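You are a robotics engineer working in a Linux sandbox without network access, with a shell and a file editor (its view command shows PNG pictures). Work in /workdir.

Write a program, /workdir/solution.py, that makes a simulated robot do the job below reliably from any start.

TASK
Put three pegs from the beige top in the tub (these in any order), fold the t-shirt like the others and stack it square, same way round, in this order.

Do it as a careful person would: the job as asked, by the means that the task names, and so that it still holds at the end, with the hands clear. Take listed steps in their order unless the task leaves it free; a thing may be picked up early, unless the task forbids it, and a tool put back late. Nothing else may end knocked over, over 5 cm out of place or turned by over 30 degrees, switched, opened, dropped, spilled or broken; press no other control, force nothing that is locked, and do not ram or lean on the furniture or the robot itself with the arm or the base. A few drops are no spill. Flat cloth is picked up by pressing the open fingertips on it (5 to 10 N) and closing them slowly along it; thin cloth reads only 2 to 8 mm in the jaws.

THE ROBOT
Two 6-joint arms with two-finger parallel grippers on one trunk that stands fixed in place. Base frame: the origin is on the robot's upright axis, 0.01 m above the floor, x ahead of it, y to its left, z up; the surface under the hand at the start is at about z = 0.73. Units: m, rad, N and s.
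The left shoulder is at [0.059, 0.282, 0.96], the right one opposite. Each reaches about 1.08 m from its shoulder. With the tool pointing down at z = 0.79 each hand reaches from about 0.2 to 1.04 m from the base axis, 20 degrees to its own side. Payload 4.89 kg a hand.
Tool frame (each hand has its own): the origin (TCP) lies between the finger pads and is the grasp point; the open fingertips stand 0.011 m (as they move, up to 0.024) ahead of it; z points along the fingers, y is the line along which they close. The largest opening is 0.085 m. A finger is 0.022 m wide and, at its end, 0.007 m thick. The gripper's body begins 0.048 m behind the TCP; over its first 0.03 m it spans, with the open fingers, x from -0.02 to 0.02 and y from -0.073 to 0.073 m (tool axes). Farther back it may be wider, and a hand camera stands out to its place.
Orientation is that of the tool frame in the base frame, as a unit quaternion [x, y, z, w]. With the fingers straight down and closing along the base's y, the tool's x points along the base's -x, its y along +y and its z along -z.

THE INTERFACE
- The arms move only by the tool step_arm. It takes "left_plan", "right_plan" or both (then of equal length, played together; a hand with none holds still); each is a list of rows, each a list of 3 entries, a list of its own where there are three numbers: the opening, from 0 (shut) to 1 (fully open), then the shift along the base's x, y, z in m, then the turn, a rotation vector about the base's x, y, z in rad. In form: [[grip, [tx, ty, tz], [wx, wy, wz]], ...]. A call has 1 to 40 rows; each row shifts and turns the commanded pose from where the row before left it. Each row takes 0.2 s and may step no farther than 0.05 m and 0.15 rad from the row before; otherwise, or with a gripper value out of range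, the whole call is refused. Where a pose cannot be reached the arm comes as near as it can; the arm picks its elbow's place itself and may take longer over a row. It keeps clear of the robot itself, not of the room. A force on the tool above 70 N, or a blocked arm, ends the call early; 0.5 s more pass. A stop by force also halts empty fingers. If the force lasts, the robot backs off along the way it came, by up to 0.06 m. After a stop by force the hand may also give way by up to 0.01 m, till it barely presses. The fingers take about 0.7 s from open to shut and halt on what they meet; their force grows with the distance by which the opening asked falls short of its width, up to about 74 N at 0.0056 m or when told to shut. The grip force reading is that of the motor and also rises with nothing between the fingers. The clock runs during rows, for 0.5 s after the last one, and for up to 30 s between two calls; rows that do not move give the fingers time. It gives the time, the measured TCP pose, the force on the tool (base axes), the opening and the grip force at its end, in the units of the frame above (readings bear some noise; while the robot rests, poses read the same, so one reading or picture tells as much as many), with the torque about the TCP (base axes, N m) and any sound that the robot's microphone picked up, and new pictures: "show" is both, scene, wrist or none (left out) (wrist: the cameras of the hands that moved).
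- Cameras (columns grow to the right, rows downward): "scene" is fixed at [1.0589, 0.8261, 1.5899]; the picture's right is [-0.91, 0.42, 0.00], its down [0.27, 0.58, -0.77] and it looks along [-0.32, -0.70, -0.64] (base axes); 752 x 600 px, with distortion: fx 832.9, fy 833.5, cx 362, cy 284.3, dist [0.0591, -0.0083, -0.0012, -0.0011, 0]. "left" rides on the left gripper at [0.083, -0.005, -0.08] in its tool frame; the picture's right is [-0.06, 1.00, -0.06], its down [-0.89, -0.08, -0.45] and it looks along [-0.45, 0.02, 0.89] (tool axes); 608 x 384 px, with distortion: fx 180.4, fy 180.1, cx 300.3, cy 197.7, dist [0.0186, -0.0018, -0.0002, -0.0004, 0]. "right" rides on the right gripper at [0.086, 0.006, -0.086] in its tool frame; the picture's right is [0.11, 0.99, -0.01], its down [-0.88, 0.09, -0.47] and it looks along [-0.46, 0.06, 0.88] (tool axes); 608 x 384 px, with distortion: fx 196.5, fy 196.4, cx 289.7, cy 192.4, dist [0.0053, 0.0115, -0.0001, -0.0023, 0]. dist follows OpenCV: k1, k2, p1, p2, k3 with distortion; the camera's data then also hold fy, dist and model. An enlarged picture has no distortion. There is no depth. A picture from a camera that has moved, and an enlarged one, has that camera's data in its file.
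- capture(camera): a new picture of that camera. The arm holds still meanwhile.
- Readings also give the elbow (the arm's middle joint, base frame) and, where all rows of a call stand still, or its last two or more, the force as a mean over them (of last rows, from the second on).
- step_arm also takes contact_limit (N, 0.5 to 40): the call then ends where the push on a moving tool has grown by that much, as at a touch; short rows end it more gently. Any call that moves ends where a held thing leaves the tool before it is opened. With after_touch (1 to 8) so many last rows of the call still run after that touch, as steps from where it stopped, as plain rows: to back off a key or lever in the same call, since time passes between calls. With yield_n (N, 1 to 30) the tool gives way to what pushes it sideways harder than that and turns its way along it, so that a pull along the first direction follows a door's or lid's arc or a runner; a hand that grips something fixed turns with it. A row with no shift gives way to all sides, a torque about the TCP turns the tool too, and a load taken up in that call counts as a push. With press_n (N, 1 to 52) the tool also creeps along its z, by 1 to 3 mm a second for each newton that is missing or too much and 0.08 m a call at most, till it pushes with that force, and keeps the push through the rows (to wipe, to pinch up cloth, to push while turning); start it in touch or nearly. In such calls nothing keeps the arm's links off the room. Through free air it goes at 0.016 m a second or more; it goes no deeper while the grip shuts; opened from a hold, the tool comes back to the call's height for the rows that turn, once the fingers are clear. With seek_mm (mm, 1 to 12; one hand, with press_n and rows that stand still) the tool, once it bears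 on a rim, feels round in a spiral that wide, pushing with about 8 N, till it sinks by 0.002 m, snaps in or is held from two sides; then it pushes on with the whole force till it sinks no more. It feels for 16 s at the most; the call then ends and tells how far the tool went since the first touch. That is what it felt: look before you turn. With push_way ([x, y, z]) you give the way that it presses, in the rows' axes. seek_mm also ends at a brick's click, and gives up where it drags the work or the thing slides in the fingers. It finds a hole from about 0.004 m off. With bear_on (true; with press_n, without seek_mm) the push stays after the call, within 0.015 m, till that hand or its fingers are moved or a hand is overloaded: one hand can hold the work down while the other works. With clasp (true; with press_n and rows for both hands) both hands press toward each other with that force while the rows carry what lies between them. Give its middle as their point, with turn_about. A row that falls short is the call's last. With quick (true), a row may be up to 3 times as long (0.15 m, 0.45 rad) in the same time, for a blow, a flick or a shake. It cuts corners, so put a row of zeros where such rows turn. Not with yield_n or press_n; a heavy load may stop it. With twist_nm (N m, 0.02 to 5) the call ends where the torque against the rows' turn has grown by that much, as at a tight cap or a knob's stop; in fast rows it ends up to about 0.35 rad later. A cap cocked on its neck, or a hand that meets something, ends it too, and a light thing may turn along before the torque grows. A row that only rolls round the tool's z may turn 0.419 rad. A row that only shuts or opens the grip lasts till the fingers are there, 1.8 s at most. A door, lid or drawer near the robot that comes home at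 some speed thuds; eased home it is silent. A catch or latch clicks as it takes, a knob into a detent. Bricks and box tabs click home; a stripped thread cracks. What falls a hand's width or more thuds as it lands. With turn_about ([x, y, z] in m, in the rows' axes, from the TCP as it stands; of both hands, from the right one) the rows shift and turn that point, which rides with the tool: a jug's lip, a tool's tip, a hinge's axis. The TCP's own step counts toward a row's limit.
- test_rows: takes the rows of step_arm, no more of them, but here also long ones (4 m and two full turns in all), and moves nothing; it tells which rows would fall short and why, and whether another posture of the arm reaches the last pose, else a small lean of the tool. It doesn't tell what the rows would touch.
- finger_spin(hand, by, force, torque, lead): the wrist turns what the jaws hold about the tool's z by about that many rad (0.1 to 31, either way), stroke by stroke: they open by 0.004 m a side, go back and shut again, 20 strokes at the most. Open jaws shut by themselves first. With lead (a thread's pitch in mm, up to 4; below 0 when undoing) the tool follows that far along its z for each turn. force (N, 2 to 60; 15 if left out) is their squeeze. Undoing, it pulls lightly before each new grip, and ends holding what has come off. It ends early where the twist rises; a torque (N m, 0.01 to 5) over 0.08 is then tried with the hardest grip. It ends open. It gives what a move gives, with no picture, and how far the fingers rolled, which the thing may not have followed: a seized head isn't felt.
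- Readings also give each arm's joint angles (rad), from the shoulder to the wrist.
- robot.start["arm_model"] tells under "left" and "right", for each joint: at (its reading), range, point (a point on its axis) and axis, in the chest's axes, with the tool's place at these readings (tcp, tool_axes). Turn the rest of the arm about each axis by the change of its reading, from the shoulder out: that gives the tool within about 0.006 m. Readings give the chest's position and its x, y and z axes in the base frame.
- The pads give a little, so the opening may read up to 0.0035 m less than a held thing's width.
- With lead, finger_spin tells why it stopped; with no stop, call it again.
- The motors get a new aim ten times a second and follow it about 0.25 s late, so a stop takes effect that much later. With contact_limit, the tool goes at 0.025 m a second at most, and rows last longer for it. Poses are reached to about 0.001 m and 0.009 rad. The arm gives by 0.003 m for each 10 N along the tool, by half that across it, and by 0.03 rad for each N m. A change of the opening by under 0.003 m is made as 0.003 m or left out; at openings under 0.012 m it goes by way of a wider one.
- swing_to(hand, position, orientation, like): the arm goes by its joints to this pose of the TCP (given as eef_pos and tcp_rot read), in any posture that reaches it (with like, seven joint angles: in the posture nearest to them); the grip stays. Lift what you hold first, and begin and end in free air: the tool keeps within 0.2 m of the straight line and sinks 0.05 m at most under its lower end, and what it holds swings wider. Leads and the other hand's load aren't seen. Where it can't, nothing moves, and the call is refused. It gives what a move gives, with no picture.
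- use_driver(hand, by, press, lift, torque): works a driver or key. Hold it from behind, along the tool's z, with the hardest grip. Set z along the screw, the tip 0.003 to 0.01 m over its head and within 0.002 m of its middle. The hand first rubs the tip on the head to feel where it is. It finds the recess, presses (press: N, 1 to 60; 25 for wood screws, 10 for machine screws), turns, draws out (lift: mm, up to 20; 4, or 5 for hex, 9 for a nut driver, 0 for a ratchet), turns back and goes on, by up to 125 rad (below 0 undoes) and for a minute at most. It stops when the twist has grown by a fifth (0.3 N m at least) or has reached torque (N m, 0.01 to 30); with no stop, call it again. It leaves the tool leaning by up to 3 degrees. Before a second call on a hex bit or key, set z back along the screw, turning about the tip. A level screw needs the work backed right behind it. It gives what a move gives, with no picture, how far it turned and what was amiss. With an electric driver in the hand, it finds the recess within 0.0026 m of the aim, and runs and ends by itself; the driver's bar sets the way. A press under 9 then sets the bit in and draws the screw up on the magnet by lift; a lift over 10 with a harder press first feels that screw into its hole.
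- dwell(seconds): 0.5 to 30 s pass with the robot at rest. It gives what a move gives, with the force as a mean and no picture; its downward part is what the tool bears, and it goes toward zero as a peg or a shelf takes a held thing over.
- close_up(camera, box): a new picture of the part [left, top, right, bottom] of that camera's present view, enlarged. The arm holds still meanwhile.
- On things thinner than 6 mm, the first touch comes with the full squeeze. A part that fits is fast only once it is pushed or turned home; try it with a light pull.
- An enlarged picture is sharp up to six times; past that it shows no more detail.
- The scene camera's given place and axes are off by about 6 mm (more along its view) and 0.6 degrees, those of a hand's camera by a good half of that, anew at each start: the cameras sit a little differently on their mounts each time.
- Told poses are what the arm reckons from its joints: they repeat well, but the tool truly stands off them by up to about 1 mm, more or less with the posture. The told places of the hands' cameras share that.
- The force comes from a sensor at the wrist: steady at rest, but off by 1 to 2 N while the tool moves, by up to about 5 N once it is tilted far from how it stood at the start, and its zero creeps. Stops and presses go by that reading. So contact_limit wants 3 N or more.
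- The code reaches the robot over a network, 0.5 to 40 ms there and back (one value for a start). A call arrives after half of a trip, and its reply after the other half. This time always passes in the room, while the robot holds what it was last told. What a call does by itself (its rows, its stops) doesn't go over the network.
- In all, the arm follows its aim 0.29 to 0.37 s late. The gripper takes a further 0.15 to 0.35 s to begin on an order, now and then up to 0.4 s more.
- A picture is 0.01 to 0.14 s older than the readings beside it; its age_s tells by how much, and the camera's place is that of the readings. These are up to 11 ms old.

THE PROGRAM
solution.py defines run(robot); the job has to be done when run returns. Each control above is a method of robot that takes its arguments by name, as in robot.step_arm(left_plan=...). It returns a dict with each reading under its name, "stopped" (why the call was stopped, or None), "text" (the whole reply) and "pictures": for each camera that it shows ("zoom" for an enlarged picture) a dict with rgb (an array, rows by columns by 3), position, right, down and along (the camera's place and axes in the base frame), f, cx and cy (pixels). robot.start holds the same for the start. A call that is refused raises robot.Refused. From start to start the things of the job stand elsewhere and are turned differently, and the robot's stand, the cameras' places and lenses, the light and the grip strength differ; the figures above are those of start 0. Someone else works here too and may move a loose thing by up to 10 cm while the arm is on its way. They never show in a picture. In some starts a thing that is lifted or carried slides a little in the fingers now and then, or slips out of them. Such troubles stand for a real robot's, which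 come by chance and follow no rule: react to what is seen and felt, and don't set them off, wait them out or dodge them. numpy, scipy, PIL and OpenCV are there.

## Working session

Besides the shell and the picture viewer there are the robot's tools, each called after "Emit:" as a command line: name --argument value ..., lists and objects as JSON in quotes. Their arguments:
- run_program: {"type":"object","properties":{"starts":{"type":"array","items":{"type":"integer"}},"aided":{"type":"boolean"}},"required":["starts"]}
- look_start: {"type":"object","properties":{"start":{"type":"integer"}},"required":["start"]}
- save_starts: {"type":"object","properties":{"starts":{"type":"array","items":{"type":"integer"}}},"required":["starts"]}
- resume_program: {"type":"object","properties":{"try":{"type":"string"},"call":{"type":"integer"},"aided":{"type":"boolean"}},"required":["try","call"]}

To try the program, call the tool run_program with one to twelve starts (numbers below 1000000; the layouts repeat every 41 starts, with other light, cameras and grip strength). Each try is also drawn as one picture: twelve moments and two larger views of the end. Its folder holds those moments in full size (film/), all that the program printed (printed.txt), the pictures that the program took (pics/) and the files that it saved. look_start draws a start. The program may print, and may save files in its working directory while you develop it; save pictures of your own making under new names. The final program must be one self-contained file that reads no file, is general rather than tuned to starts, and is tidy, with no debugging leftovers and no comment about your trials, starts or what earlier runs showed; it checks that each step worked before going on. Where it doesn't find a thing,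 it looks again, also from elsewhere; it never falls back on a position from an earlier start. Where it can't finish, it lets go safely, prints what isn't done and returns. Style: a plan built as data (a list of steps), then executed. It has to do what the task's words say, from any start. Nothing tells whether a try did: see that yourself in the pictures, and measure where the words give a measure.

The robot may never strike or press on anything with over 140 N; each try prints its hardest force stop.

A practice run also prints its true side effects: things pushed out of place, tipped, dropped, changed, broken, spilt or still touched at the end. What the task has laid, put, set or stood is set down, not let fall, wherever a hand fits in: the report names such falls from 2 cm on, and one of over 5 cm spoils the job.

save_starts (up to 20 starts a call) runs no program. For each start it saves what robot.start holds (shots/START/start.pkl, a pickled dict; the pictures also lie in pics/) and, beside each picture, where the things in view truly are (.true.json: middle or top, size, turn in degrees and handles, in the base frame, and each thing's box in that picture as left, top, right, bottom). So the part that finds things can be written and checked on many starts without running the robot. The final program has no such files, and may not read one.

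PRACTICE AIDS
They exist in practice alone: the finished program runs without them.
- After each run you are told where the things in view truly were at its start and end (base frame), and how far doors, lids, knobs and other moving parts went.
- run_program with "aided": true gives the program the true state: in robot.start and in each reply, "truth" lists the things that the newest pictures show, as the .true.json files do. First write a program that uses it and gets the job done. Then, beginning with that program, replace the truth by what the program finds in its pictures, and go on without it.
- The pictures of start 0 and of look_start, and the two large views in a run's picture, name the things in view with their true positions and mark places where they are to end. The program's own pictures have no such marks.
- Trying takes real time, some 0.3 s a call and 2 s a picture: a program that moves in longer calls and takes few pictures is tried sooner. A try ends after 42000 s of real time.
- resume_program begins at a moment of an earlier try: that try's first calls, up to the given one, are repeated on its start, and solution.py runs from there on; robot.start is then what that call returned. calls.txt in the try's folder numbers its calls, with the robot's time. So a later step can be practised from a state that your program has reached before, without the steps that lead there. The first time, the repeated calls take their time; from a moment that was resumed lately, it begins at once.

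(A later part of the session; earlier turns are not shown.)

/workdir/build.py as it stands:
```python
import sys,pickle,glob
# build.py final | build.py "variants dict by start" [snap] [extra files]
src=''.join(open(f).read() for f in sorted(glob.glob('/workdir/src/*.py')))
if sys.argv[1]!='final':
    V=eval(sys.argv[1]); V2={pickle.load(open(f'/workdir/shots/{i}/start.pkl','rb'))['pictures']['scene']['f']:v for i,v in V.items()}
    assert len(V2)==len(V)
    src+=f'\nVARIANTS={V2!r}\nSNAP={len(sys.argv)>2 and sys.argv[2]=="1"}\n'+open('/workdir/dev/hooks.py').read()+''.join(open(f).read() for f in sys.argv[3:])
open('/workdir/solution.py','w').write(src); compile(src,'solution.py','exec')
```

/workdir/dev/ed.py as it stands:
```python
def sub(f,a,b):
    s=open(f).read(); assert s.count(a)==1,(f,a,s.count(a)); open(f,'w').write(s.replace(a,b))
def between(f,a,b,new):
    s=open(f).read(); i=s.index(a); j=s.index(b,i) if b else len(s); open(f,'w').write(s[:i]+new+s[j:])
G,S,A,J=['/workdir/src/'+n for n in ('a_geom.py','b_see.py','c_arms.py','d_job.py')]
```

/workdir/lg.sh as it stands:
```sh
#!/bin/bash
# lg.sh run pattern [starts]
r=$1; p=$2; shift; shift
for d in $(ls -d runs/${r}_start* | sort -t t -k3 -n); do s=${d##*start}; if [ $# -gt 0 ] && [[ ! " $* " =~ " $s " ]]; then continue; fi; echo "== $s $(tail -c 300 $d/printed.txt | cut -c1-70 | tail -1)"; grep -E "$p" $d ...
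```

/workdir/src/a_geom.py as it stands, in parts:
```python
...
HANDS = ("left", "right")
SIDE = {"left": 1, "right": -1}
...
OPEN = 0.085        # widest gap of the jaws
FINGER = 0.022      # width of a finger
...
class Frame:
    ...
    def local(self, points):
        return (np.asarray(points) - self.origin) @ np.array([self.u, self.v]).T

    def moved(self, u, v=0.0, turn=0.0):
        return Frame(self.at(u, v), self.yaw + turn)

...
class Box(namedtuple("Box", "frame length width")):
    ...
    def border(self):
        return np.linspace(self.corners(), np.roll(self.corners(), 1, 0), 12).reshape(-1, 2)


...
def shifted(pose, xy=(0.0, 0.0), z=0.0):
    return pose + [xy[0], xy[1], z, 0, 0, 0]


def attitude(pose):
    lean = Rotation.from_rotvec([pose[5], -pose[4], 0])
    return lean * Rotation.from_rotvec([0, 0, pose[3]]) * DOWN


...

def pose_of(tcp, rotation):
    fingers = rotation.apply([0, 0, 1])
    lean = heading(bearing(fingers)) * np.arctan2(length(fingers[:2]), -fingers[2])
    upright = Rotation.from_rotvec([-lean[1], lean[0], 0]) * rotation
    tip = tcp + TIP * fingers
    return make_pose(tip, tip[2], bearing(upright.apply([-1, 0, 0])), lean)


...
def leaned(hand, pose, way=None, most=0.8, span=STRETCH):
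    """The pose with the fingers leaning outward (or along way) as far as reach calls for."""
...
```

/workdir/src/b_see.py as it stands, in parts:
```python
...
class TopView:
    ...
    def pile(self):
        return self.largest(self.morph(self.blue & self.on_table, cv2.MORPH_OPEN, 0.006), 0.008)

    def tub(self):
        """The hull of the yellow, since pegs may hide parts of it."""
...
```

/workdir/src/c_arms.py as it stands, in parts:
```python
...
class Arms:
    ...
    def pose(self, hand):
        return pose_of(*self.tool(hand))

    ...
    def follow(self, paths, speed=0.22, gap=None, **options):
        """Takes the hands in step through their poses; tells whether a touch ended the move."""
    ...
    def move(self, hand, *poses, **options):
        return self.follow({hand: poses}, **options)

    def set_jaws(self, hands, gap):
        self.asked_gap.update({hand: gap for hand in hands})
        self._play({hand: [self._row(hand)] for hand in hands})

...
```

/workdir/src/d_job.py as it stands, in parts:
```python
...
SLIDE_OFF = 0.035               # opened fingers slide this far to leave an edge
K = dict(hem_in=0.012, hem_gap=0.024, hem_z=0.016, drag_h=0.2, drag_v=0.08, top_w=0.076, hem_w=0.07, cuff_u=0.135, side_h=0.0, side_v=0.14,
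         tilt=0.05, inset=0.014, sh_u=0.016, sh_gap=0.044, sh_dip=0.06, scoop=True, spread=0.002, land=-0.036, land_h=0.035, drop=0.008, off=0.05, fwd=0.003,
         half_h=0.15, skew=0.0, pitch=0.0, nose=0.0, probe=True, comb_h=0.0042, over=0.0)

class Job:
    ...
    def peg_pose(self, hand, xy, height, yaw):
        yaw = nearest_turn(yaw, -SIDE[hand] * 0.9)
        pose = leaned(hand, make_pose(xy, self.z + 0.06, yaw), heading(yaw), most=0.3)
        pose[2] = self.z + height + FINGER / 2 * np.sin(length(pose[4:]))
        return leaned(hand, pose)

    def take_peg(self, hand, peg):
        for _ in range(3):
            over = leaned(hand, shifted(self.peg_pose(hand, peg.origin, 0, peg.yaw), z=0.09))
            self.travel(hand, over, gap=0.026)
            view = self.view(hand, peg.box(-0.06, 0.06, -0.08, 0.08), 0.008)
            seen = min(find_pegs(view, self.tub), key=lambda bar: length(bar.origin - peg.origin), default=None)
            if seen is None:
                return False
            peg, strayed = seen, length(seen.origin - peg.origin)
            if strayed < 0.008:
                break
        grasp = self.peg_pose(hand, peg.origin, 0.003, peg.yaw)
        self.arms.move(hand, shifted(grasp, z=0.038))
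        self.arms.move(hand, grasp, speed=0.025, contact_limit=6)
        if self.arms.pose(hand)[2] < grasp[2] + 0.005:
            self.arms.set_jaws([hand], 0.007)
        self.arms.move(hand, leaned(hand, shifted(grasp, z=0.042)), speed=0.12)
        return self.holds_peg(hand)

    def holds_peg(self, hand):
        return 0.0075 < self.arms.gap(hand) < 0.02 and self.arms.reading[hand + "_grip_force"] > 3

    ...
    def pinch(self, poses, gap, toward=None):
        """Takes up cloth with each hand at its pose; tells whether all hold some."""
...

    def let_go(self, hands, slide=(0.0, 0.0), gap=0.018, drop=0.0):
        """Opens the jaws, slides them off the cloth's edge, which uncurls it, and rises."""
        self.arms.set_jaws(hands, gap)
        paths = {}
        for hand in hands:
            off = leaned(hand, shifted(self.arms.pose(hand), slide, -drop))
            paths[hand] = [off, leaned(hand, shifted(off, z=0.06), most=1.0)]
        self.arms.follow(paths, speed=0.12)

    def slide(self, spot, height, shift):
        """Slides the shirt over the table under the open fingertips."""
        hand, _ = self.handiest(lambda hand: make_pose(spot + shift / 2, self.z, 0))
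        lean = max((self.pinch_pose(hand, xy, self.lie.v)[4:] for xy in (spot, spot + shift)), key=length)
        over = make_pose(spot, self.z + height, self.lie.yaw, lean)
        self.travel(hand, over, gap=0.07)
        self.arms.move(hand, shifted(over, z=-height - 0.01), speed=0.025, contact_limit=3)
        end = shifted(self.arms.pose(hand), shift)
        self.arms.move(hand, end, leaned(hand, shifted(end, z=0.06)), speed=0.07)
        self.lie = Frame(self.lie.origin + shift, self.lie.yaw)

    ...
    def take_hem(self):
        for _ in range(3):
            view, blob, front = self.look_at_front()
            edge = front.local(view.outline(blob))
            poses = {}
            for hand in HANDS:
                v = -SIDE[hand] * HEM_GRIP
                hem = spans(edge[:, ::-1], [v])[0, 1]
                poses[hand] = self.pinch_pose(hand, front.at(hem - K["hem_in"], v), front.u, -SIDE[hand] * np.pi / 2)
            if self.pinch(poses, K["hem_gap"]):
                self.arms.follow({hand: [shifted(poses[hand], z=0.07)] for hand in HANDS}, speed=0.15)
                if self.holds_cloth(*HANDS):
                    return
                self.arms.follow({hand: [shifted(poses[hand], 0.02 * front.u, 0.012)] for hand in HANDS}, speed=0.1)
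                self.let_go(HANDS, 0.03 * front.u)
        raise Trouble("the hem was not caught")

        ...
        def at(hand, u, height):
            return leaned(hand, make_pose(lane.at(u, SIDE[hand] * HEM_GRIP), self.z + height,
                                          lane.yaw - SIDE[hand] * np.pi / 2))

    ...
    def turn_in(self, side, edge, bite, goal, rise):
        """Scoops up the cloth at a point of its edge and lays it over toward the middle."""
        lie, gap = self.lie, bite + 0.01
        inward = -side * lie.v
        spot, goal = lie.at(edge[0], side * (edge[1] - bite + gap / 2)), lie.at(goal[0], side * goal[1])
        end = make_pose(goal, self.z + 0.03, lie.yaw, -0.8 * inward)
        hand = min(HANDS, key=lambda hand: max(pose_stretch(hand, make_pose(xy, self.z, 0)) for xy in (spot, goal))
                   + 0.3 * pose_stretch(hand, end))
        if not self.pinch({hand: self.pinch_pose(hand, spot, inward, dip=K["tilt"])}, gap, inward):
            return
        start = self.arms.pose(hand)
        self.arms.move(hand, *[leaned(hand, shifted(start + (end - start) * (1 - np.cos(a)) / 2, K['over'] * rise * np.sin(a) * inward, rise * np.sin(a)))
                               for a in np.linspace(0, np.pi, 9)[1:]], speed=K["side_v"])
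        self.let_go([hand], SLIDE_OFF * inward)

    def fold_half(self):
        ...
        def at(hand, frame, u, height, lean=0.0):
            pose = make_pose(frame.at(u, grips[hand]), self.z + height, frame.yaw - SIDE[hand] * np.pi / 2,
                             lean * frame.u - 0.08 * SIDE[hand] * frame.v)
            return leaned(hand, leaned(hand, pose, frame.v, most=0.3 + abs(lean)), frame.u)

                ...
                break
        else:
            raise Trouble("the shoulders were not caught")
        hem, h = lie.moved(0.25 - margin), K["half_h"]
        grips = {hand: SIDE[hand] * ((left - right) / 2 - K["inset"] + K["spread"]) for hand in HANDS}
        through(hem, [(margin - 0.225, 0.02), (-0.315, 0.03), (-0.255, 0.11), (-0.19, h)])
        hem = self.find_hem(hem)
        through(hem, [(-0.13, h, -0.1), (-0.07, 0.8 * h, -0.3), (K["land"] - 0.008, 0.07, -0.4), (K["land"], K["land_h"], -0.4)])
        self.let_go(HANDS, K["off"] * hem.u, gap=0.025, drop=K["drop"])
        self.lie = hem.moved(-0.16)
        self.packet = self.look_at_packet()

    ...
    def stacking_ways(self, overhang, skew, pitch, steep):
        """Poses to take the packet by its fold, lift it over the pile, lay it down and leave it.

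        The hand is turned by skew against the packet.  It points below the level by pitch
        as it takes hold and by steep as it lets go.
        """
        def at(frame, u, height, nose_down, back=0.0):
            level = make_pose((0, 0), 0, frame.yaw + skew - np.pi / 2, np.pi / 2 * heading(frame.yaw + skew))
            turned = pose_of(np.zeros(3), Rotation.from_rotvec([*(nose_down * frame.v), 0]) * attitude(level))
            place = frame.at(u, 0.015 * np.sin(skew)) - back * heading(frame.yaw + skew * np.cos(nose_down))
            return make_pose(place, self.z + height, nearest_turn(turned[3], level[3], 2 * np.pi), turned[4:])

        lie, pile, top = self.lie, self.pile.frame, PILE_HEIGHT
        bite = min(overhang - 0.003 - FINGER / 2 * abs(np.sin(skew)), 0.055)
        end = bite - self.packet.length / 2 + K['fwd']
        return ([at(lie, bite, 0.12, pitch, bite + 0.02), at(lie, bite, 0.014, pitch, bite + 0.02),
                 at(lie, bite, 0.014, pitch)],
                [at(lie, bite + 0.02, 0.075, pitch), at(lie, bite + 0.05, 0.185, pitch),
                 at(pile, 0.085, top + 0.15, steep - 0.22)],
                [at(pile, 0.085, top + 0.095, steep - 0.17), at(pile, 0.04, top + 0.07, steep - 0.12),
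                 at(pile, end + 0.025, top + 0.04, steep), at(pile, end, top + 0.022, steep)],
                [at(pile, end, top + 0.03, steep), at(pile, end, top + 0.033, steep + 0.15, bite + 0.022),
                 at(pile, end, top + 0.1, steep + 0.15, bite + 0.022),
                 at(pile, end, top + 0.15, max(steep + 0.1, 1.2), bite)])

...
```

```bash
cd /workdir && python3 - <<'E'
exec(open('dev/ed.py').read())
between(J,"        grasp = self.peg_pose(hand, peg.origin, 0.003, peg.yaw)","    def holds_peg",'''        gap = np.clip(2 * self.jaw_room(peg) - 0.006, 0.019, 0.026)
        if self.jaw_room(peg) < K["tight"] and self.jaw_room(peg.moved(0, 0, np.pi / 2)) > OPEN / 2:
            K["tight"] = 0.009
            self.draw_peg_clear(hand, peg)
            return False
        grasp = self.peg_pose(hand, peg.origin, 0.003, peg.yaw)
        self.shut_on_peg(hand, grasp, gap, 0.007)
        self.arms.move(hand, leaned(hand, shifted(grasp, z=0.042)), speed=0.12)
        return self.holds_peg(hand)

    def jaw_room(self, frame):
        """How far a finger may open along a frame's v before it would land on the tub's rim."""
        u, v = np.abs(frame.local(self.tub.border())).T
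        return np.min(v, where=u < FINGER / 2 + 0.002, initial=0.1) - 0.011

    def shut_on_peg(self, hand, grasp, gap, shut):
        self.arms.move(hand, shifted(grasp, z=0.038), gap=gap)
        self.arms.move(hand, grasp, speed=0.025, contact_limit=6)
        if self.arms.pose(hand)[2] < grasp[2] + 0.005:
            self.arms.set_jaws([hand], shut)

    def draw_peg_clear(self, hand, peg):
        """Takes a peg that lies close along the tub by its ends and draws it away."""
        grasp = self.peg_pose(hand, peg.origin, -0.003, peg.yaw + np.pi / 2)
        self.shut_on_peg(hand, grasp, OPEN, 0.064)
        away = -0.022 * np.sign(peg.local(self.tub.frame.origin)[1]) * peg.v
        self.arms.move(hand, shifted(self.arms.pose(hand), away, 0.001), speed=0.05)
        self.let_go([hand], gap=OPEN)

''')
sub(J,"comb_h=0.0042, over=0.0)","comb_h=0.0042, over=0.17, tight=0.009, hem_dip=0.06, side_off=0.045, side_low=0.012, far=0.115)")
sub(J,"hem_in=0.012, hem_gap=0.024,","hem_in=0.005, hem_gap=0.03,")
sub(J,"""front.u, -SIDE[hand] * np.pi / 2)
            if self.pinch(poses, K["hem_gap"]):""","""-front.u, -SIDE[hand] * np.pi / 2, K["hem_dip"])
            if self.pinch(poses, K["hem_gap"], -front.u):""")
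sub(J,"""                 at(pile, 0.085, top + 0.15, steep - 0.22)],
                [at(pile, 0.085, top + 0.095, steep - 0.17), at(pile, 0.04, top + 0.07, steep - 0.12),""","""                 at(pile, K["far"], top + 0.19, steep - 0.22)],
                [at(pile, K["far"], top + 0.115, steep - 0.19), at(pile, 0.05, top + 0.075, steep - 0.12),""")
sub(J,"at(lie, bite + 0.05, 0.185, pitch)","at(lie, bite + 0.05, top + 0.19, pitch)")
sub(G,"def pose_of(",'''def skimming(pose, gap, z):
    """The pose with the lowest corner of the fingertips at height z."""
    across, closing, _ = np.abs(attitude(pose).as_matrix()[2])
    return shifted(pose, z=z - pose[2] + FINGER / 2 * across + (gap / 2 + 0.007) * closing)


def pose_of(''')
between(J,"    def let_go(","    def slide(",'''    def let_go(self, hands, slide=None, height=0.005, gap=0.018):
        """Opens the jaws and rises, after a slide at some height off the cloth's edge, which uncurls it."""
        self.arms.set_jaws(hands, gap)
        paths = {}
        for hand in hands:
            off = self.arms.pose(hand)
            if slide is not None:
                off = skimming(leaned(hand, shifted(off, slide)), gap, self.z + height)
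            paths[hand] = [off, leaned(hand, shifted(off, z=0.06), most=1.0)]
        self.arms.follow(paths, speed=0.12)

''')
sub(J,"""self.let_go(HANDS, K["off"] * hem.u, gap=0.025, drop=K["drop"])""","""self.let_go(HANDS, K["off"] * hem.u, 0.016, gap=0.025)""")
sub(J,"""self.let_go([hand], SLIDE_OFF * inward)""","""self.let_go([hand], K["side_off"] * inward, K["side_low"])""")
E
python3 build.py "{2:dict(tight=1),7:dict(tight=1)}"
```

```text
(no output)
```

Emit:
run_program --starts '[18,17,6,5,2,9,8,7,4,19,14,15]' --aided true

```text
start 18: the program ran to its end; ended at 366 s after 177 calls; force stops 0; side effects: none; picture: runs/024_start18/film.png
truly, at the start (base frame, m): peg middle [0.774, -0.02, 0.745], turned -108.0 degrees; shirt tub top [0.886, 0.055, 0.745], turned -101.0 degrees; peg middle [0.786, 0.127, 0.745], turned -103.0 degrees; peg middle [0.72, -0.012, 0.745], turned -88.0 degrees; striped t-shirt middle [0.826, -0.226, 0.744], its own corners (two of the hem, then the upper outer ends) [[0.651, -0.094, 0.742], [0.646, -0.362, 0.743], [0.818, -0.316, 0.759], [0.923, -0.025, 0.743]], the middle of its top edge [0.988, -0.237, 0.743], 95% lying open
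truly, at the end (base frame, m): peg middle [0.91, 0.052, 0.749], turned -102.0 degrees; shirt tub top [0.886, 0.055, 0.745], turned -101.0 degrees; peg middle [0.889, 0.056, 0.749], turned -101.0 degrees; peg middle [0.866, 0.061, 0.749], turned -101.0 degrees; striped t-shirt middle [0.84, -0.572, 0.794], its own corners (two of the hem, then the upper outer ends) [[0.87, -0.629, 0.798], [0.845, -0.648, 0.796], [0.826, -0.61, 0.789], [0.787, -0.595, 0.792]], the middle of its top edge [0.859, -0.656, 0.793], 25% lying open

start 17: the program ran to its end; ended at 332 s after 175 calls; force stops 0; side effects: none; picture: runs/024_start17/film.png
truly, at the start (base frame, m): peg middle [0.692, 0.046, 0.749], turned -64.0 degrees; shirt tub top [0.888, 0.16, 0.748], turned -97.0 degrees; peg middle [0.762, 0.155, 0.749], turned -92.0 degrees; peg middle [0.796, 0.067, 0.749], turned -92.0 degrees; striped t-shirt middle [0.875, -0.132, 0.747], its own corners (two of the hem, then the upper outer ends) [[0.682, -0.02, 0.746], [0.71, -0.287, 0.748], [0.926, -0.225, 0.769], [0.944, 0.081, 0.747]], the middle of its top edge [1.035, -0.121, 0.745], 100% lying open; folded blue t-shirt middle [0.899, -0.452, 0.773]; folded green t-shirt middle [0.9, -0.46, 0.753]
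truly, at the end (base frame, m): peg middle [0.911, 0.157, 0.753], turned -98.0 degrees; shirt tub top [0.888, 0.16, 0.748], turned -97.0 degrees; peg middle [0.891, 0.159, 0.753], turned -97.0 degrees; peg middle [0.867, 0.162, 0.753], turned -97.0 degrees; striped t-shirt middle [0.9, -0.447, 0.799], its own corners (two of the hem, then the upper outer ends) [[0.98, -0.494, 0.801], [0.938, -0.499, 0.796], [0.914, -0.503, 0.792], [0.91, -0.414, 0.802]], the middle of its top edge [0.966, -0.504, 0.801], 25% lying open

start 6: the program ran to its end; ended at 380 s after 188 calls; force stops 0; side effects: none; picture: runs/024_start6/film.png
truly, at the start (base frame, m): peg middle [0.786, 0.18, 0.74], turned -99.0 degrees; shirt tub top [0.86, 0.147, 0.739], turned -97.0 degrees; peg middle [0.758, 0.024, 0.74], turned -95.0 degrees; peg middle [0.674, 0.127, 0.74], turned -61.0 degrees; striped t-shirt middle [0.849, -0.147, 0.738], its own corners (two of the hem, then the upper outer ends) [[0.657, -0.03, 0.737], [0.682, -0.298, 0.739], [0.962, -0.338, 0.738], [0.923, 0.061, 0.737]], the middle of its top edge [1.0, -0.123, 0.737], 100% lying open; tub middle [0.86, 0.147, 0.751], turned -97.0 degrees; folded blue t-shirt middle [0.88, -0.487, 0.764]; folded green t-shirt middle [0.88, -0.495, 0.745]
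truly, at the end (base frame, m): peg middle [0.89, 0.142, 0.744], turned -97.0 degrees; shirt tub top [0.865, 0.146, 0.739], turned -97.0 degrees; peg middle [0.866, 0.145, 0.744], turned -97.0 degrees; peg middle [0.843, 0.149, 0.744], turned -96.0 degrees; striped t-shirt middle [0.881, -0.491, 0.79], its own corners (two of the hem, then the upper outer ends) [[0.983, -0.532, 0.775], [0.927, -0.535, 0.779], [0.897, -0.537, 0.783], [0.851, -0.509, 0.792]], the middle of its top edge [0.946, -0.545, 0.784], 24% lying open

start 5: the program ran to its end; ended at 305 s after 157 calls; force stops 0; side effects: none; picture: runs/024_start5/film.png
truly, at the start (base frame, m): peg middle [0.754, 0.026, 0.755], turned -99.0 degrees; shirt tub top [0.874, 0.124, 0.754], turned -97.0 degrees; peg middle [0.705, 0.074, 0.755], turned -79.0 degrees; peg middle [0.769, 0.179, 0.755], turned -67.0 degrees; striped t-shirt middle [0.848, -0.172, 0.752], its own corners (two of the hem, then the upper outer ends) [[0.663, -0.054, 0.762], [0.672, -0.313, 0.755], [0.945, -0.377, 0.753], [0.926, 0.041, 0.752]], the middle of its top edge [1.008, -0.164, 0.752], 100% lying open; folded blue t-shirt middle [0.746, -0.5, 0.779]; folded green t-shirt middle [0.747, -0.508, 0.759]; tub middle [0.874, 0.124, 0.766], turned -97.0 degrees
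truly, at the end (base frame, m): peg middle [0.898, 0.118, 0.759], turned -98.0 degrees; shirt tub top [0.874, 0.124, 0.754], turned -97.0 degrees; peg middle [0.879, 0.121, 0.759], turned -97.0 degrees; peg middle [0.854, 0.124, 0.759], turned -96.0 degrees; striped t-shirt middle [0.739, -0.493, 0.802], its own corners (two of the hem, then the upper outer ends) [[0.81, -0.515, 0.801], [0.789, -0.543, 0.803], [0.785, -0.518, 0.796], [0.709, -0.545, 0.8]], the middle of its top edge [0.809, -0.547, 0.795], 28% lying open; folded blue t-shirt middle [0.746, -0.5, 0.778]; folded green t-shirt middle [0.747, -0.508, 0.759]

start 2: the program ran to its end; ended at 403 s after 213 calls; force stops 0; side effects: none; picture: runs/024_start2/film.png
truly, at the start (base frame, m): peg middle [0.736, 0.295, 0.745], turned -74.0 degrees; shirt tub top [0.849, 0.237, 0.744], turned -73.0 degrees; peg middle [0.755, 0.113, 0.745], turned -112.0 degrees; peg middle [0.692, 0.267, 0.745], turned -59.0 degrees; striped t-shirt middle [0.856, -0.065, 0.742], its own corners (two of the hem, then the upper outer ends) [[0.652, 0.033, 0.742], [0.703, -0.231, 0.745], [0.982, -0.253, 0.743], [0.902, 0.157, 0.743]], the middle of its top edge [1.014, -0.034, 0.742], 100% lying open; folded blue t-shirt middle [0.807, -0.353, 0.769]; tub middle [0.849, 0.237, 0.756], turned -73.0 degrees; folded green t-shirt middle [0.813, -0.359, 0.75]
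truly, at the end (base frame, m): peg middle [0.874, 0.243, 0.749], turned -74.0 degrees; shirt tub top [0.849, 0.237, 0.744], turned -73.0 degrees; peg middle [0.855, 0.233, 0.749], turned -73.0 degrees; peg middle [0.831, 0.23, 0.749], turned -73.0 degrees; striped t-shirt middle [0.798, -0.355, 0.791], its own corners (two of the hem, then the upper outer ends) [[0.868, -0.344, 0.79], [0.87, -0.375, 0.789], [0.848, -0.356, 0.786], [0.794, -0.415, 0.796]], the middle of its top edge [0.883, -0.349, 0.787], 25% lying open; folded blue t-shirt middle [0.805, -0.353, 0.768]

start 9: the program ran to its end; ended at 401 s after 196 calls; force stops 0; side effects: none; picture: runs/024_start9/film.png
truly, at the start (base frame, m): peg middle [0.735, 0.289, 0.755], turned -66.0 degrees; shirt tub top [0.86, 0.262, 0.754], turned -94.0 degrees; peg middle [0.773, 0.134, 0.755], turned -79.0 degrees; peg middle [0.698, 0.13, 0.755], turned -56.0 degrees; striped t-shirt middle [0.873, -0.031, 0.753], its own corners (two of the hem, then the upper outer ends) [[0.662, 0.054, 0.752], [0.84, -0.087, 0.769], [1.0, -0.218, 0.751], [0.908, 0.189, 0.753]], the middle of its top edge [1.025, 0.0, 0.751], 97% lying open; tub middle [0.86, 0.262, 0.765], turned -94.0 degrees
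truly, at the end (base frame, m): peg middle [0.884, 0.256, 0.759], turned -94.0 degrees; shirt tub top [0.86, 0.262, 0.754], turned -94.0 degrees; peg middle [0.864, 0.257, 0.759], turned -95.0 degrees; peg middle [0.84, 0.262, 0.759], turned -94.0 degrees; striped t-shirt middle [0.856, -0.364, 0.803], its own corners (two of the hem, then the upper outer ends) [[0.894, -0.288, 0.801], [0.906, -0.318, 0.797], [0.909, -0.356, 0.799], [0.892, -0.404, 0.805]], the middle of its top edge [0.905, -0.299, 0.803], 24% lying open

start 8: the program ran to its end; ended at 476 s after 242 calls; force stops 0; side effects: none; picture: runs/024_start8/film.png
truly, at the start (base frame, m): peg middle [0.672, 0.221, 0.755], turned -74.0 degrees; shirt tub top [0.817, 0.378, 0.754], turned -71.0 degrees; peg middle [0.714, 0.409, 0.755], turned -82.0 degrees; peg middle [0.744, 0.278, 0.755], turned -116.0 degrees; striped t-shirt middle [0.88, 0.078, 0.753], its own corners (two of the hem, then the upper outer ends) [[0.667, 0.154, 0.751], [0.749, -0.103, 0.754], [1.03, -0.089, 0.752], [0.866, 0.228, 0.779]], the middle of its top edge [1.031, 0.133, 0.751], 100% lying open; tub middle [0.817, 0.378, 0.766], turned -71.0 degrees
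truly, at the end (base frame, m): peg middle [0.845, 0.384, 0.759], turned -71.0 degrees; shirt tub top [0.819, 0.378, 0.754], turned -71.0 degrees; peg middle [0.801, 0.369, 0.759], turned -71.0 degrees; peg middle [0.823, 0.377, 0.759], turned -71.0 degrees; striped t-shirt middle [0.885, -0.269, 0.802], its own corners (two of the hem, then the upper outer ends) [[0.895, -0.203, 0.81], [0.894, -0.231, 0.791], [0.985, -0.205, 0.759], [0.871, -0.287, 0.798]], the middle of its top edge [0.904, -0.195, 0.818], 27% lying open

start 7: the program ran to its end; ended at 373 s after 199 calls; force stops 0; side effects: none; picture: runs/024_start7/film.png
truly, at the start (base frame, m): peg middle [0.665, -0.095, 0.738], turned -92.0 degrees; shirt tub top [0.874, -0.064, 0.738], turned -97.0 degrees; peg middle [0.731, -0.144, 0.738], turned -146.0 degrees; peg middle [0.774, -0.004, 0.738], turned -115.0 degrees; striped t-shirt middle [0.79, -0.341, 0.736], its own corners (two of the hem, then the upper outer ends) [[0.632, -0.178, 0.736], [0.588, -0.444, 0.738], [0.842, -0.562, 0.737], [0.911, -0.149, 0.737]], the middle of its top edge [0.949, -0.368, 0.735], 100% lying open; folded blue t-shirt middle [0.71, -0.661, 0.763]; folded green t-shirt middle [0.715, -0.668, 0.743]
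truly, at the end (base frame, m): peg middle [0.9, -0.064, 0.742], turned -97.0 degrees; shirt tub top [0.874, -0.064, 0.738], turned -97.0 degrees; peg middle [0.879, -0.063, 0.742], turned -98.0 degrees; peg middle [0.854, -0.058, 0.742], turned -97.0 degrees; striped t-shirt middle [0.703, -0.659, 0.787], its own corners (two of the hem, then the upper outer ends) [[0.773, -0.663, 0.793], [0.768, -0.676, 0.782], [0.734, -0.673, 0.786], [0.694, -0.713, 0.791]], the middle of its top edge [0.789, -0.67, 0.785], 24% lying open

start 4: the program ran to its end; ended at 332 s after 180 calls; force stops 0; side effects: none; picture: runs/024_start4/film.png
truly, at the start (base frame, m): peg middle [0.778, -0.106, 0.741], turned -124.0 degrees; shirt tub top [0.91, -0.012, 0.74], turned -104.0 degrees; peg middle [0.726, -0.025, 0.741], turned -90.0 degrees; peg middle [0.803, 0.015, 0.741], turned -74.0 degrees; striped t-shirt middle [0.829, -0.284, 0.741], its own corners (two of the hem, then the upper outer ends) [[0.661, -0.148, 0.738], [0.645, -0.417, 0.741], [0.941, -0.431, 0.737], [0.937, -0.096, 0.739]], the middle of its top edge [0.927, -0.251, 0.747], 90% lying open; folded blue t-shirt middle [0.683, -0.616, 0.765]; folded green t-shirt middle [0.691, -0.618, 0.745]
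truly, at the end (base frame, m): peg middle [0.935, -0.012, 0.745], turned -101.0 degrees; shirt tub top [0.91, -0.012, 0.74], turned -104.0 degrees; peg middle [0.915, -0.008, 0.745], turned -104.0 degrees; peg middle [0.892, -0.001, 0.745], turned -104.0 degrees; striped t-shirt middle [0.675, -0.625, 0.79], its own corners (two of the hem, then the upper outer ends) [[0.725, -0.529, 0.781], [0.743, -0.613, 0.789], [0.716, -0.609, 0.791], [0.699, -0.674, 0.788]], the middle of its top edge [0.757, -0.595, 0.781], 26% lying open; folded blue t-shirt middle [0.678, -0.619, 0.764]; folded green t-shirt middle [0.688, -0.619, 0.745]

start 19: the program ran to its end; ended at 327 s after 169 calls; force stops 0; side effects: none; picture: runs/024_start19/film.png
truly, at the start (base frame, m): peg middle [0.704, 0.102, 0.739], turned -94.0 degrees; shirt tub top [0.892, 0.085, 0.737], turned -111.0 degrees; peg middle [0.755, 0.018, 0.739], turned -101.0 degrees; peg middle [0.783, 0.165, 0.739], turned -97.0 degrees; striped t-shirt middle [0.838, -0.217, 0.736], its own corners (two of the hem, then the upper outer ends) [[0.658, -0.079, 0.736], [0.653, -0.348, 0.738], [0.922, -0.427, 0.737], [0.929, -0.009, 0.737]], the middle of its top edge [0.998, -0.219, 0.735], 100% lying open; tub middle [0.892, 0.085, 0.748], turned -111.0 degrees
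truly, at the end (base frame, m): peg middle [0.916, 0.079, 0.742], turned -112.0 degrees; shirt tub top [0.894, 0.085, 0.737], turned -111.0 degrees; peg middle [0.896, 0.086, 0.742], turned -111.0 degrees; peg middle [0.874, 0.093, 0.742], turned -111.0 degrees; striped t-shirt middle [0.8, -0.579, 0.787], its own corners (two of the hem, then the upper outer ends) [[0.878, -0.562, 0.786], [0.873, -0.594, 0.786], [0.835, -0.546, 0.786], [0.811, -0.638, 0.787]], the middle of its top edge [0.887, -0.581, 0.79], 28% lying open

start 14: the program ran to its end; ended at 293 s after 155 calls; force stops 0; side effects: none; picture: runs/024_start14/film.png
truly, at the start (base frame, m): peg middle [0.746, 0.271, 0.744], turned -87.0 degrees; shirt tub top [0.857, 0.244, 0.743], turned -67.0 degrees; peg middle [0.664, 0.209, 0.744], turned -84.0 degrees; peg middle [0.75, 0.185, 0.744], turned -122.0 degrees; striped t-shirt middle [0.865, -0.064, 0.742], its own corners (two of the hem, then the upper outer ends) [[0.666, 0.045, 0.741], [0.709, -0.221, 0.742], [0.99, -0.247, 0.741], [0.891, 0.014, 0.763]], the middle of its top edge [1.022, -0.029, 0.74], 97% lying open; tub middle [0.857, 0.244, 0.754], turned -67.0 degrees
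truly, at the end (base frame, m): peg middle [0.883, 0.253, 0.747], turned -67.0 degrees; shirt tub top [0.857, 0.244, 0.743], turned -67.0 degrees; peg middle [0.863, 0.245, 0.747], turned -67.0 degrees; peg middle [0.839, 0.236, 0.747], turned -67.0 degrees; striped t-shirt middle [0.874, -0.415, 0.793], its own corners (two of the hem, then the upper outer ends) [[0.945, -0.379, 0.788], [0.953, -0.409, 0.793], [0.919, -0.377, 0.796], [0.903, -0.468, 0.799]], the middle of its top edge [0.956, -0.383, 0.795], 25% lying open

start 15: the program ran to its end; ended at 356 s after 180 calls; force stops 0; side effects: none; picture: runs/024_start15/film.png
truly, at the start (base frame, m): peg middle [0.676, 0.074, 0.74], turned -80.0 degrees; shirt tub top [0.874, 0.161, 0.74], turned -72.0 degrees; peg middle [0.761, 0.203, 0.74], turned -92.0 degrees; peg middle [0.735, 0.033, 0.74], turned -111.0 degrees; striped t-shirt middle [0.846, -0.144, 0.739], its own corners (two of the hem, then the upper outer ends) [[0.659, -0.019, 0.737], [0.682, -0.287, 0.74], [0.959, -0.336, 0.738], [0.83, -0.074, 0.749]], the middle of its top edge [1.009, -0.121, 0.737], 95% lying open; tub middle [0.874, 0.161, 0.75], turned -72.0 degrees; folded blue t-shirt middle [0.867, -0.493, 0.765]; folded green t-shirt middle [0.874, -0.489, 0.745]
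truly, at the end (base frame, m): peg middle [0.899, 0.169, 0.744], turned -72.0 degrees; shirt tub top [0.874, 0.161, 0.74], turned -72.0 degrees; peg middle [0.876, 0.163, 0.744], turned -72.0 degrees; peg middle [0.855, 0.154, 0.744], turned -72.0 degrees; striped t-shirt middle [0.864, -0.506, 0.788], its own corners (two of the hem, then the upper outer ends) [[0.85, -0.41, 0.785], [0.912, -0.451, 0.785], [0.87, -0.462, 0.787], [0.92, -0.52, 0.789]], the middle of its top edge [0.898, -0.429, 0.779], 26% lying open
```

```bash
cd /workdir; cat > dev/rep.sh <<'E'
rm -f pics/m0.png; PER=4 python3 dev/endsheet.py $1 ${2:-0.8}; ./lg.sh $1 "^(result|dragged 0.0[1-9])|stopped.*(blocked|limit)" | cut -c1-130 | sed 's/pile.*//' | tr '\n' ' ' | sed 's/==/\n/g'
E
bash dev/rep.sh 024
```

```text
 2  dragged 0.0421 result [0.162 0.141] [-9.  0.  0. -3.] -0.01  
 4  result [0.183 0.136] [12.  2.  4. -2.] -0.08  
 5  result [0.185 0.148] [11.  8.  3.  2.] 0.02  
 6  result [0.178 0.136] [-8. 15. -7. -3.] 0.04  
 7  result [0.18  0.131] [ 4.  7. -7. -6.] 0.01  
 8  dragged 0.0199 dragged 0.0347 result [0.193 0.146] [ 8. 10. 20.  3.] -0.25  
 9  result [0.167 0.13 ] [-11.   5.  -4.  -9.] -0.04  
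 14  result [0.185 0.141] [15.  1.  4. -7.] -0.03  
 15  result [0.178 0.143] [10.  0.  3. -4.] -0.02  
 17  result [0.173 0.142] [ 0.  6. -8.  6.] 0.01  
 18  result [0.163 0.141] [-7.  2.  1. -6.] 0.01  
 19  result [0.187 0.149] [ 7.  8. 10. -1.] -0.05  
```

View /workdir/pics/m0.png

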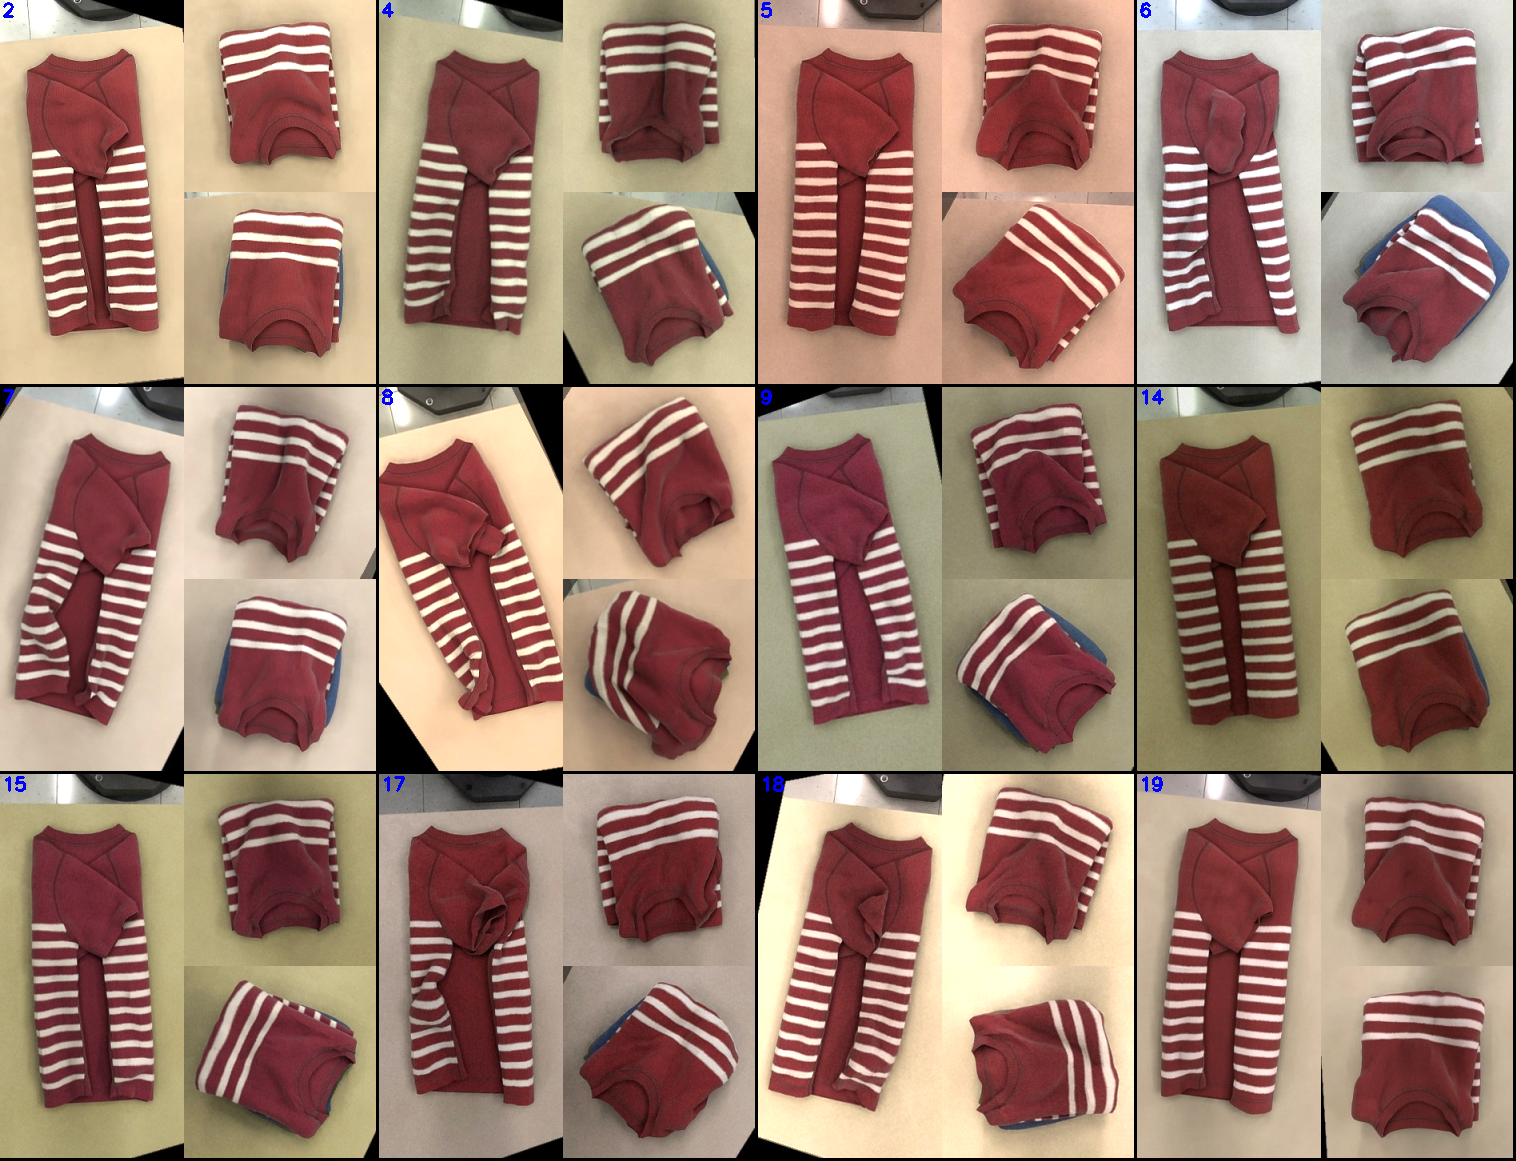

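```bash
cd /workdir && rm -f pics/m0.png; PAT=_s NOSTACK=1 MAX=13 python3 sheet.py 024 0.33 8 6 17 2 7; for d in runs/024_*; do echo ${d##*start} $(grep -c "^strip hem" $d/log.txt) $(grep "^strip" $d/log.txt | tail -1 | sed 's/strip [a-z_]*//'); done; W=120 ./lg.sh 024 "^(cuff|dragged|lane|settle m)|^z " 8 | cut -c1-60; grep -E "comb" runs/024_start8/log.txt | grep -v " 1.08" | cut -c1-130
```

```text
(755, 1959, 3)
14 0 [[-74, 67], [-74, 67], [-71, 65], [-71, 67], [-67, 65]]
15 2 [[-70, 62], [-72, 65], [-73, 68], [-74, 71], [-68, 70]]
17 1 [[-67, 77], [-69, 77], [-68, 75], [-70, 81], [-67, 81]]
18 1 [[-69, 68], [-72, 71], [-71, 72], [-72, 75], [-72, 62]]
19 1 [[-79, 62], [-80, 64], [-77, 67], [-75, 73], [-68, 73]]
2 2 [[-76, 60], [-77, 62], [-75, 63], [-74, 67], [-69, 66]]
4 2 [[-67, 62], [-69, 66], [-72, 67], [-74, 74], [-70, 77]]
5 0 [[-73, 69], [-74, 71], [-71, 73], [-72, 73], [-71, 65]]
6 1 [[-74, 70], [-75, 64], [-69, 73], [-73, 83], [-68, 91]]
7 2 [[-71, 58], [-74, 64], [-72, 68], [-73, 71], [-60, 64]]
8 3 [[-77, 64], [-75, 74], [-69, 76], [-58, 80], [-54, 77]]
9 2 [[-71, 58], [-75, 62], [-75, 64], [-77, 67], [-78, 62]]
== 8 
lane -0.0021 0.0579
settle margin -0.0094 -0.0229 0.0334
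settle margin 0.0171 -0.0199 0.0359
cuff 1 [0.1632 0.1548]
dragged 0.0199
settle margin 0.0176 -0.0418 0.0181
cuff -1 [0.1528  0.1492]
dragged 0.0025
cuff -1 [0.1741 0.1710 ]
dragged 0.0347
settle margin 0.0041 -0.0052 0.0484
settle margin 0.0197 -0.0063 0.0484
z 0.7493 table (array([0.6601, 0.0559]), 0.2426) pile (array
[122] spread_sleeves/comb t=218.8 w=356 | l [0.7582, 0.1647, 0.81] F[0.1, -0.3, 0.5] g0.0116 0.1 
[123] spread_sleeves/comb t=221.0 w=363 | l [0.7514, 0.2102, 0.8409] F[-0.2, -0.2, -0.2] g0.0116 0.0 
[129] spread_sleeves/comb t=232.3 w=371 | r [0.8062, -0.007, 0.8113] F[0.5, 0.1, 0.2] g0.012 0.0 
[130] spread_sleeves/comb t=234.5 w=381 | r [0.8238, -0.0504, 0.8401] F[0.3, -0.2, 0.0] g0.012 0.1 
[133] spread_sleeves/comb t=240.3 w=387 | r [0.806, -0.0104, 0.8104] F[0.6, 0.1, 0.8] g0.012 0.1 
[134] spread_sleeves/comb t=243.1 w=402 | r [0.8393, -0.1155, 0.8403] F[0.6, 0.3, 0.2] g0.012 0.0 
```

View /workdir/pics/m0.png

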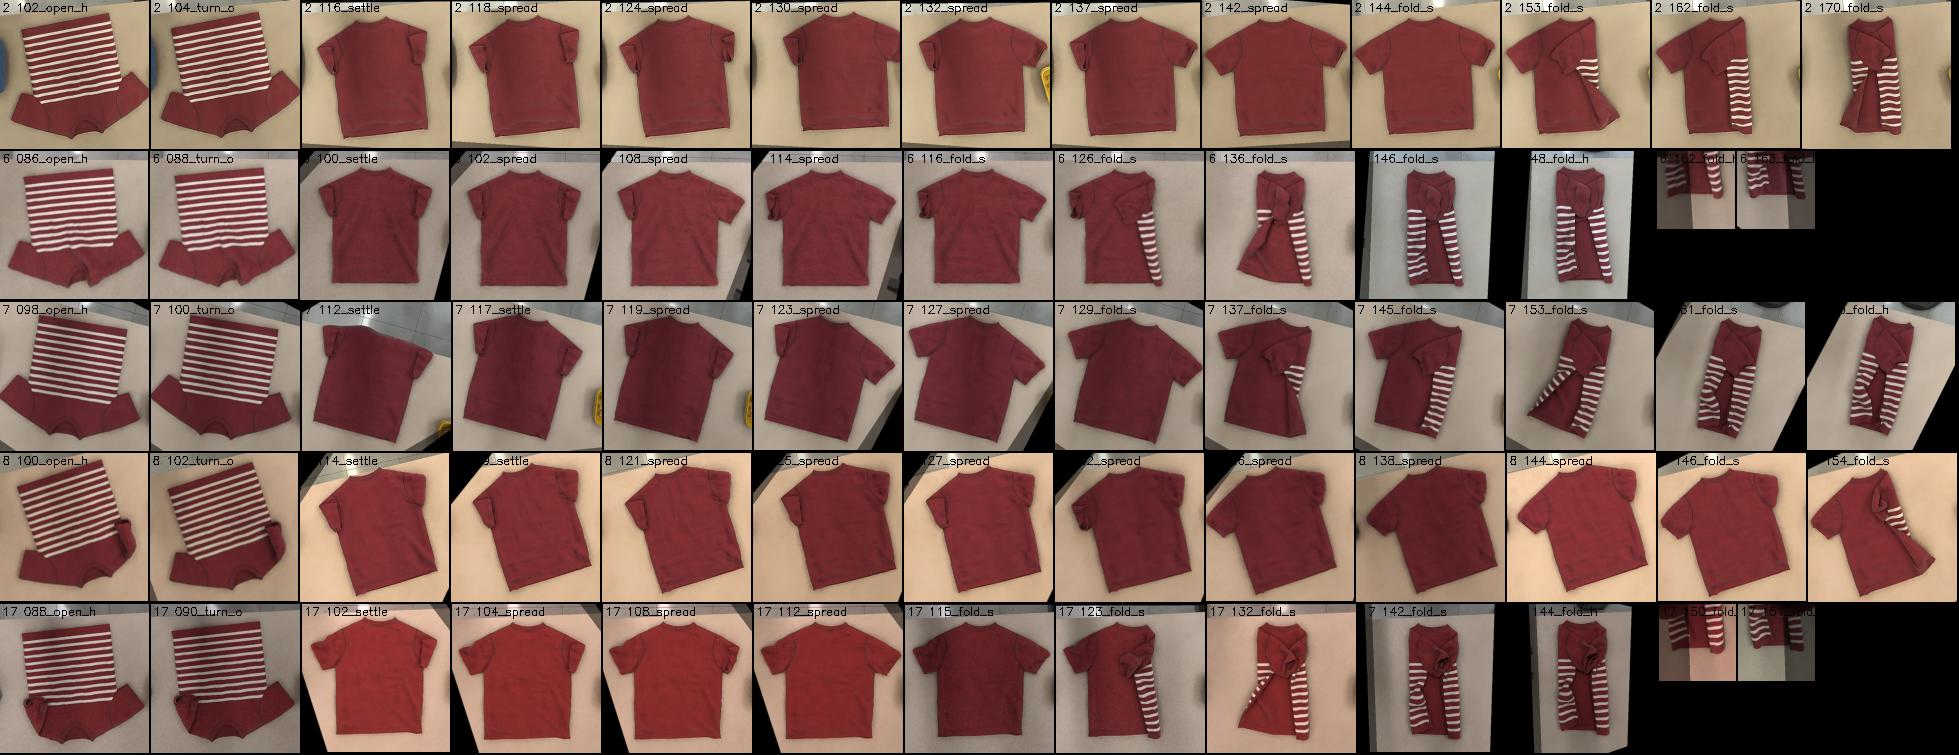

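```bash
cd /workdir && ./lg.sh 024 "^strip" 2 9 19 5 15 7| sed 's/strip //'; grep -E "turn_in" runs/024_start19/log.txt | grep -v " 1.08" | sed -E 's/ t=[0-9.]+ w=[0-9]+//'| cut -c1-130 | head -12
```

```text
== 2 
sleeve_fold [[-115, 66], [-206, 65], [-129, 64], [-130, 87], [-128, 104]]
hem_fold [[-116, 66], [-206, 66], [-129, 65], [-130, 67], [-128, 66]]
sleeve_fold [[-76, 60], [-76, 62], [-73, 62], [-91, 66], [-117, 64]]
hem_fold [[-76, 60], [-77, 62], [-75, 63], [-74, 67], [-69, 66]]
== 5 
sleeve_fold [[-124, 73], [-202, 73], [-131, 73], [-132, 73], [-131, 67]]
sleeve_fold [[-73, 69], [-74, 71], [-71, 73], [-72, 73], [-71, 65]]
== 7 
sleeve_fold [[-113, 62], [-211, 66], [-133, 65], [-133, 89], [-130, 122]]
hem_fold [[-111, 62], [-211, 67], [-133, 69], [-133, 71], [-130, 66]]
sleeve_fold [[-71, 59], [-73, 64], [-72, 67], [-100, 70], [-126, 61]]
hem_fold [[-71, 58], [-74, 64], [-72, 68], [-73, 71], [-60, 64]]
== 9 
sleeve_fold [[-125, 66], [-206, 68], [-132, 66], [-132, 85], [-133, 111]]
hem_fold [[-128, 66], [-204, 69], [-131, 67], [-133, 70], [-133, 64]]
sleeve_fold [[-70, 60], [-74, 64], [-71, 65], [-99, 69], [-101, 62]]
hem_fold [[-71, 58], [-75, 62], [-75, 64], [-77, 67], [-78, 62]]
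== 15 
sleeve_fold [[-119, 68], [-213, 68], [-134, 69], [-134, 83], [-131, 116]]
hem_fold [[-119, 66], [-213, 69], [-134, 71], [-134, 71], [-132, 68]]
sleeve_fold [[-70, 62], [-72, 65], [-74, 67], [-88, 70], [-113, 67]]
hem_fold [[-70, 62], [-72, 65], [-73, 68], [-74, 71], [-68, 70]]
== 19 
sleeve_fold [[-113, 70], [-207, 72], [-128, 73], [-128, 76], [-124, 74]]
sleeve_fold [[-78, 63], [-78, 66], [-78, 68], [-80, 73], [-115, 72]]
hem_fold [[-79, 62], [-80, 64], [-77, 67], [-75, 73], [-68, 73]]
[112] fold_sides/turn_in/pinch | r [0.8053, -0.0028, 0.788] F[0.5, 0.3, -0.3] g0.0361 0.0 
[113] fold_sides/turn_in/pinch | r [0.8055, -0.0027, 0.7679] F[-0.4, 0.8, -0.5] g0.0361 0.2 
[114] fold_sides/turn_in/pinch | r [0.8036, -0.02, 0.7608] F[-0.3, 2.2, 6.9] g0.0028 12.0 
[115] fold_sides/turn_in | r [0.7753, -0.2107, 0.7766] F[0.9, 2.6, 3.0] g0.0023 11.8 
[116] fold_sides/turn_in/let_go | r [0.7748, -0.2106, 0.7768] F[0.9, 2.2, 3.1] g0.0177 0.1 
[117] fold_sides/turn_in/let_go | r [0.7684, -0.2556, 0.8338] F[0.8, 2.2, 2.7] g0.0177 0.1 
[120] fold_sides/turn_in/pinch | r [0.7531, -0.3706, 0.7865] F[-0.2, 0.0, -0.2] g0.0363 0.1 
[121] fold_sides/turn_in/pinch | r [0.7521, -0.3704, 0.7694] F[0.3, 0.7, -0.2] g0.0363 0.3 
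[122] fold_sides/turn_in/pinch | r [0.7552, -0.353, 0.7605] F[0.4, -0.8, 5.4] g0.0028 6.9 
[123] fold_sides/turn_in | r [0.7803, -0.1714, 0.7771] F[-1.0, -1.6, -2.9] g0.0028 6.9 
[124] fold_sides/turn_in/let_go | r [0.7803, -0.1715, 0.7771] F[-1.0, -1.6, -2.7] g0.0177 0.1 
[125] fold_sides/turn_in/let_go | r [0.7869, -0.126, 0.8343] F[-0.8, -1.8, -3.6] g0.0177 0.1 
```

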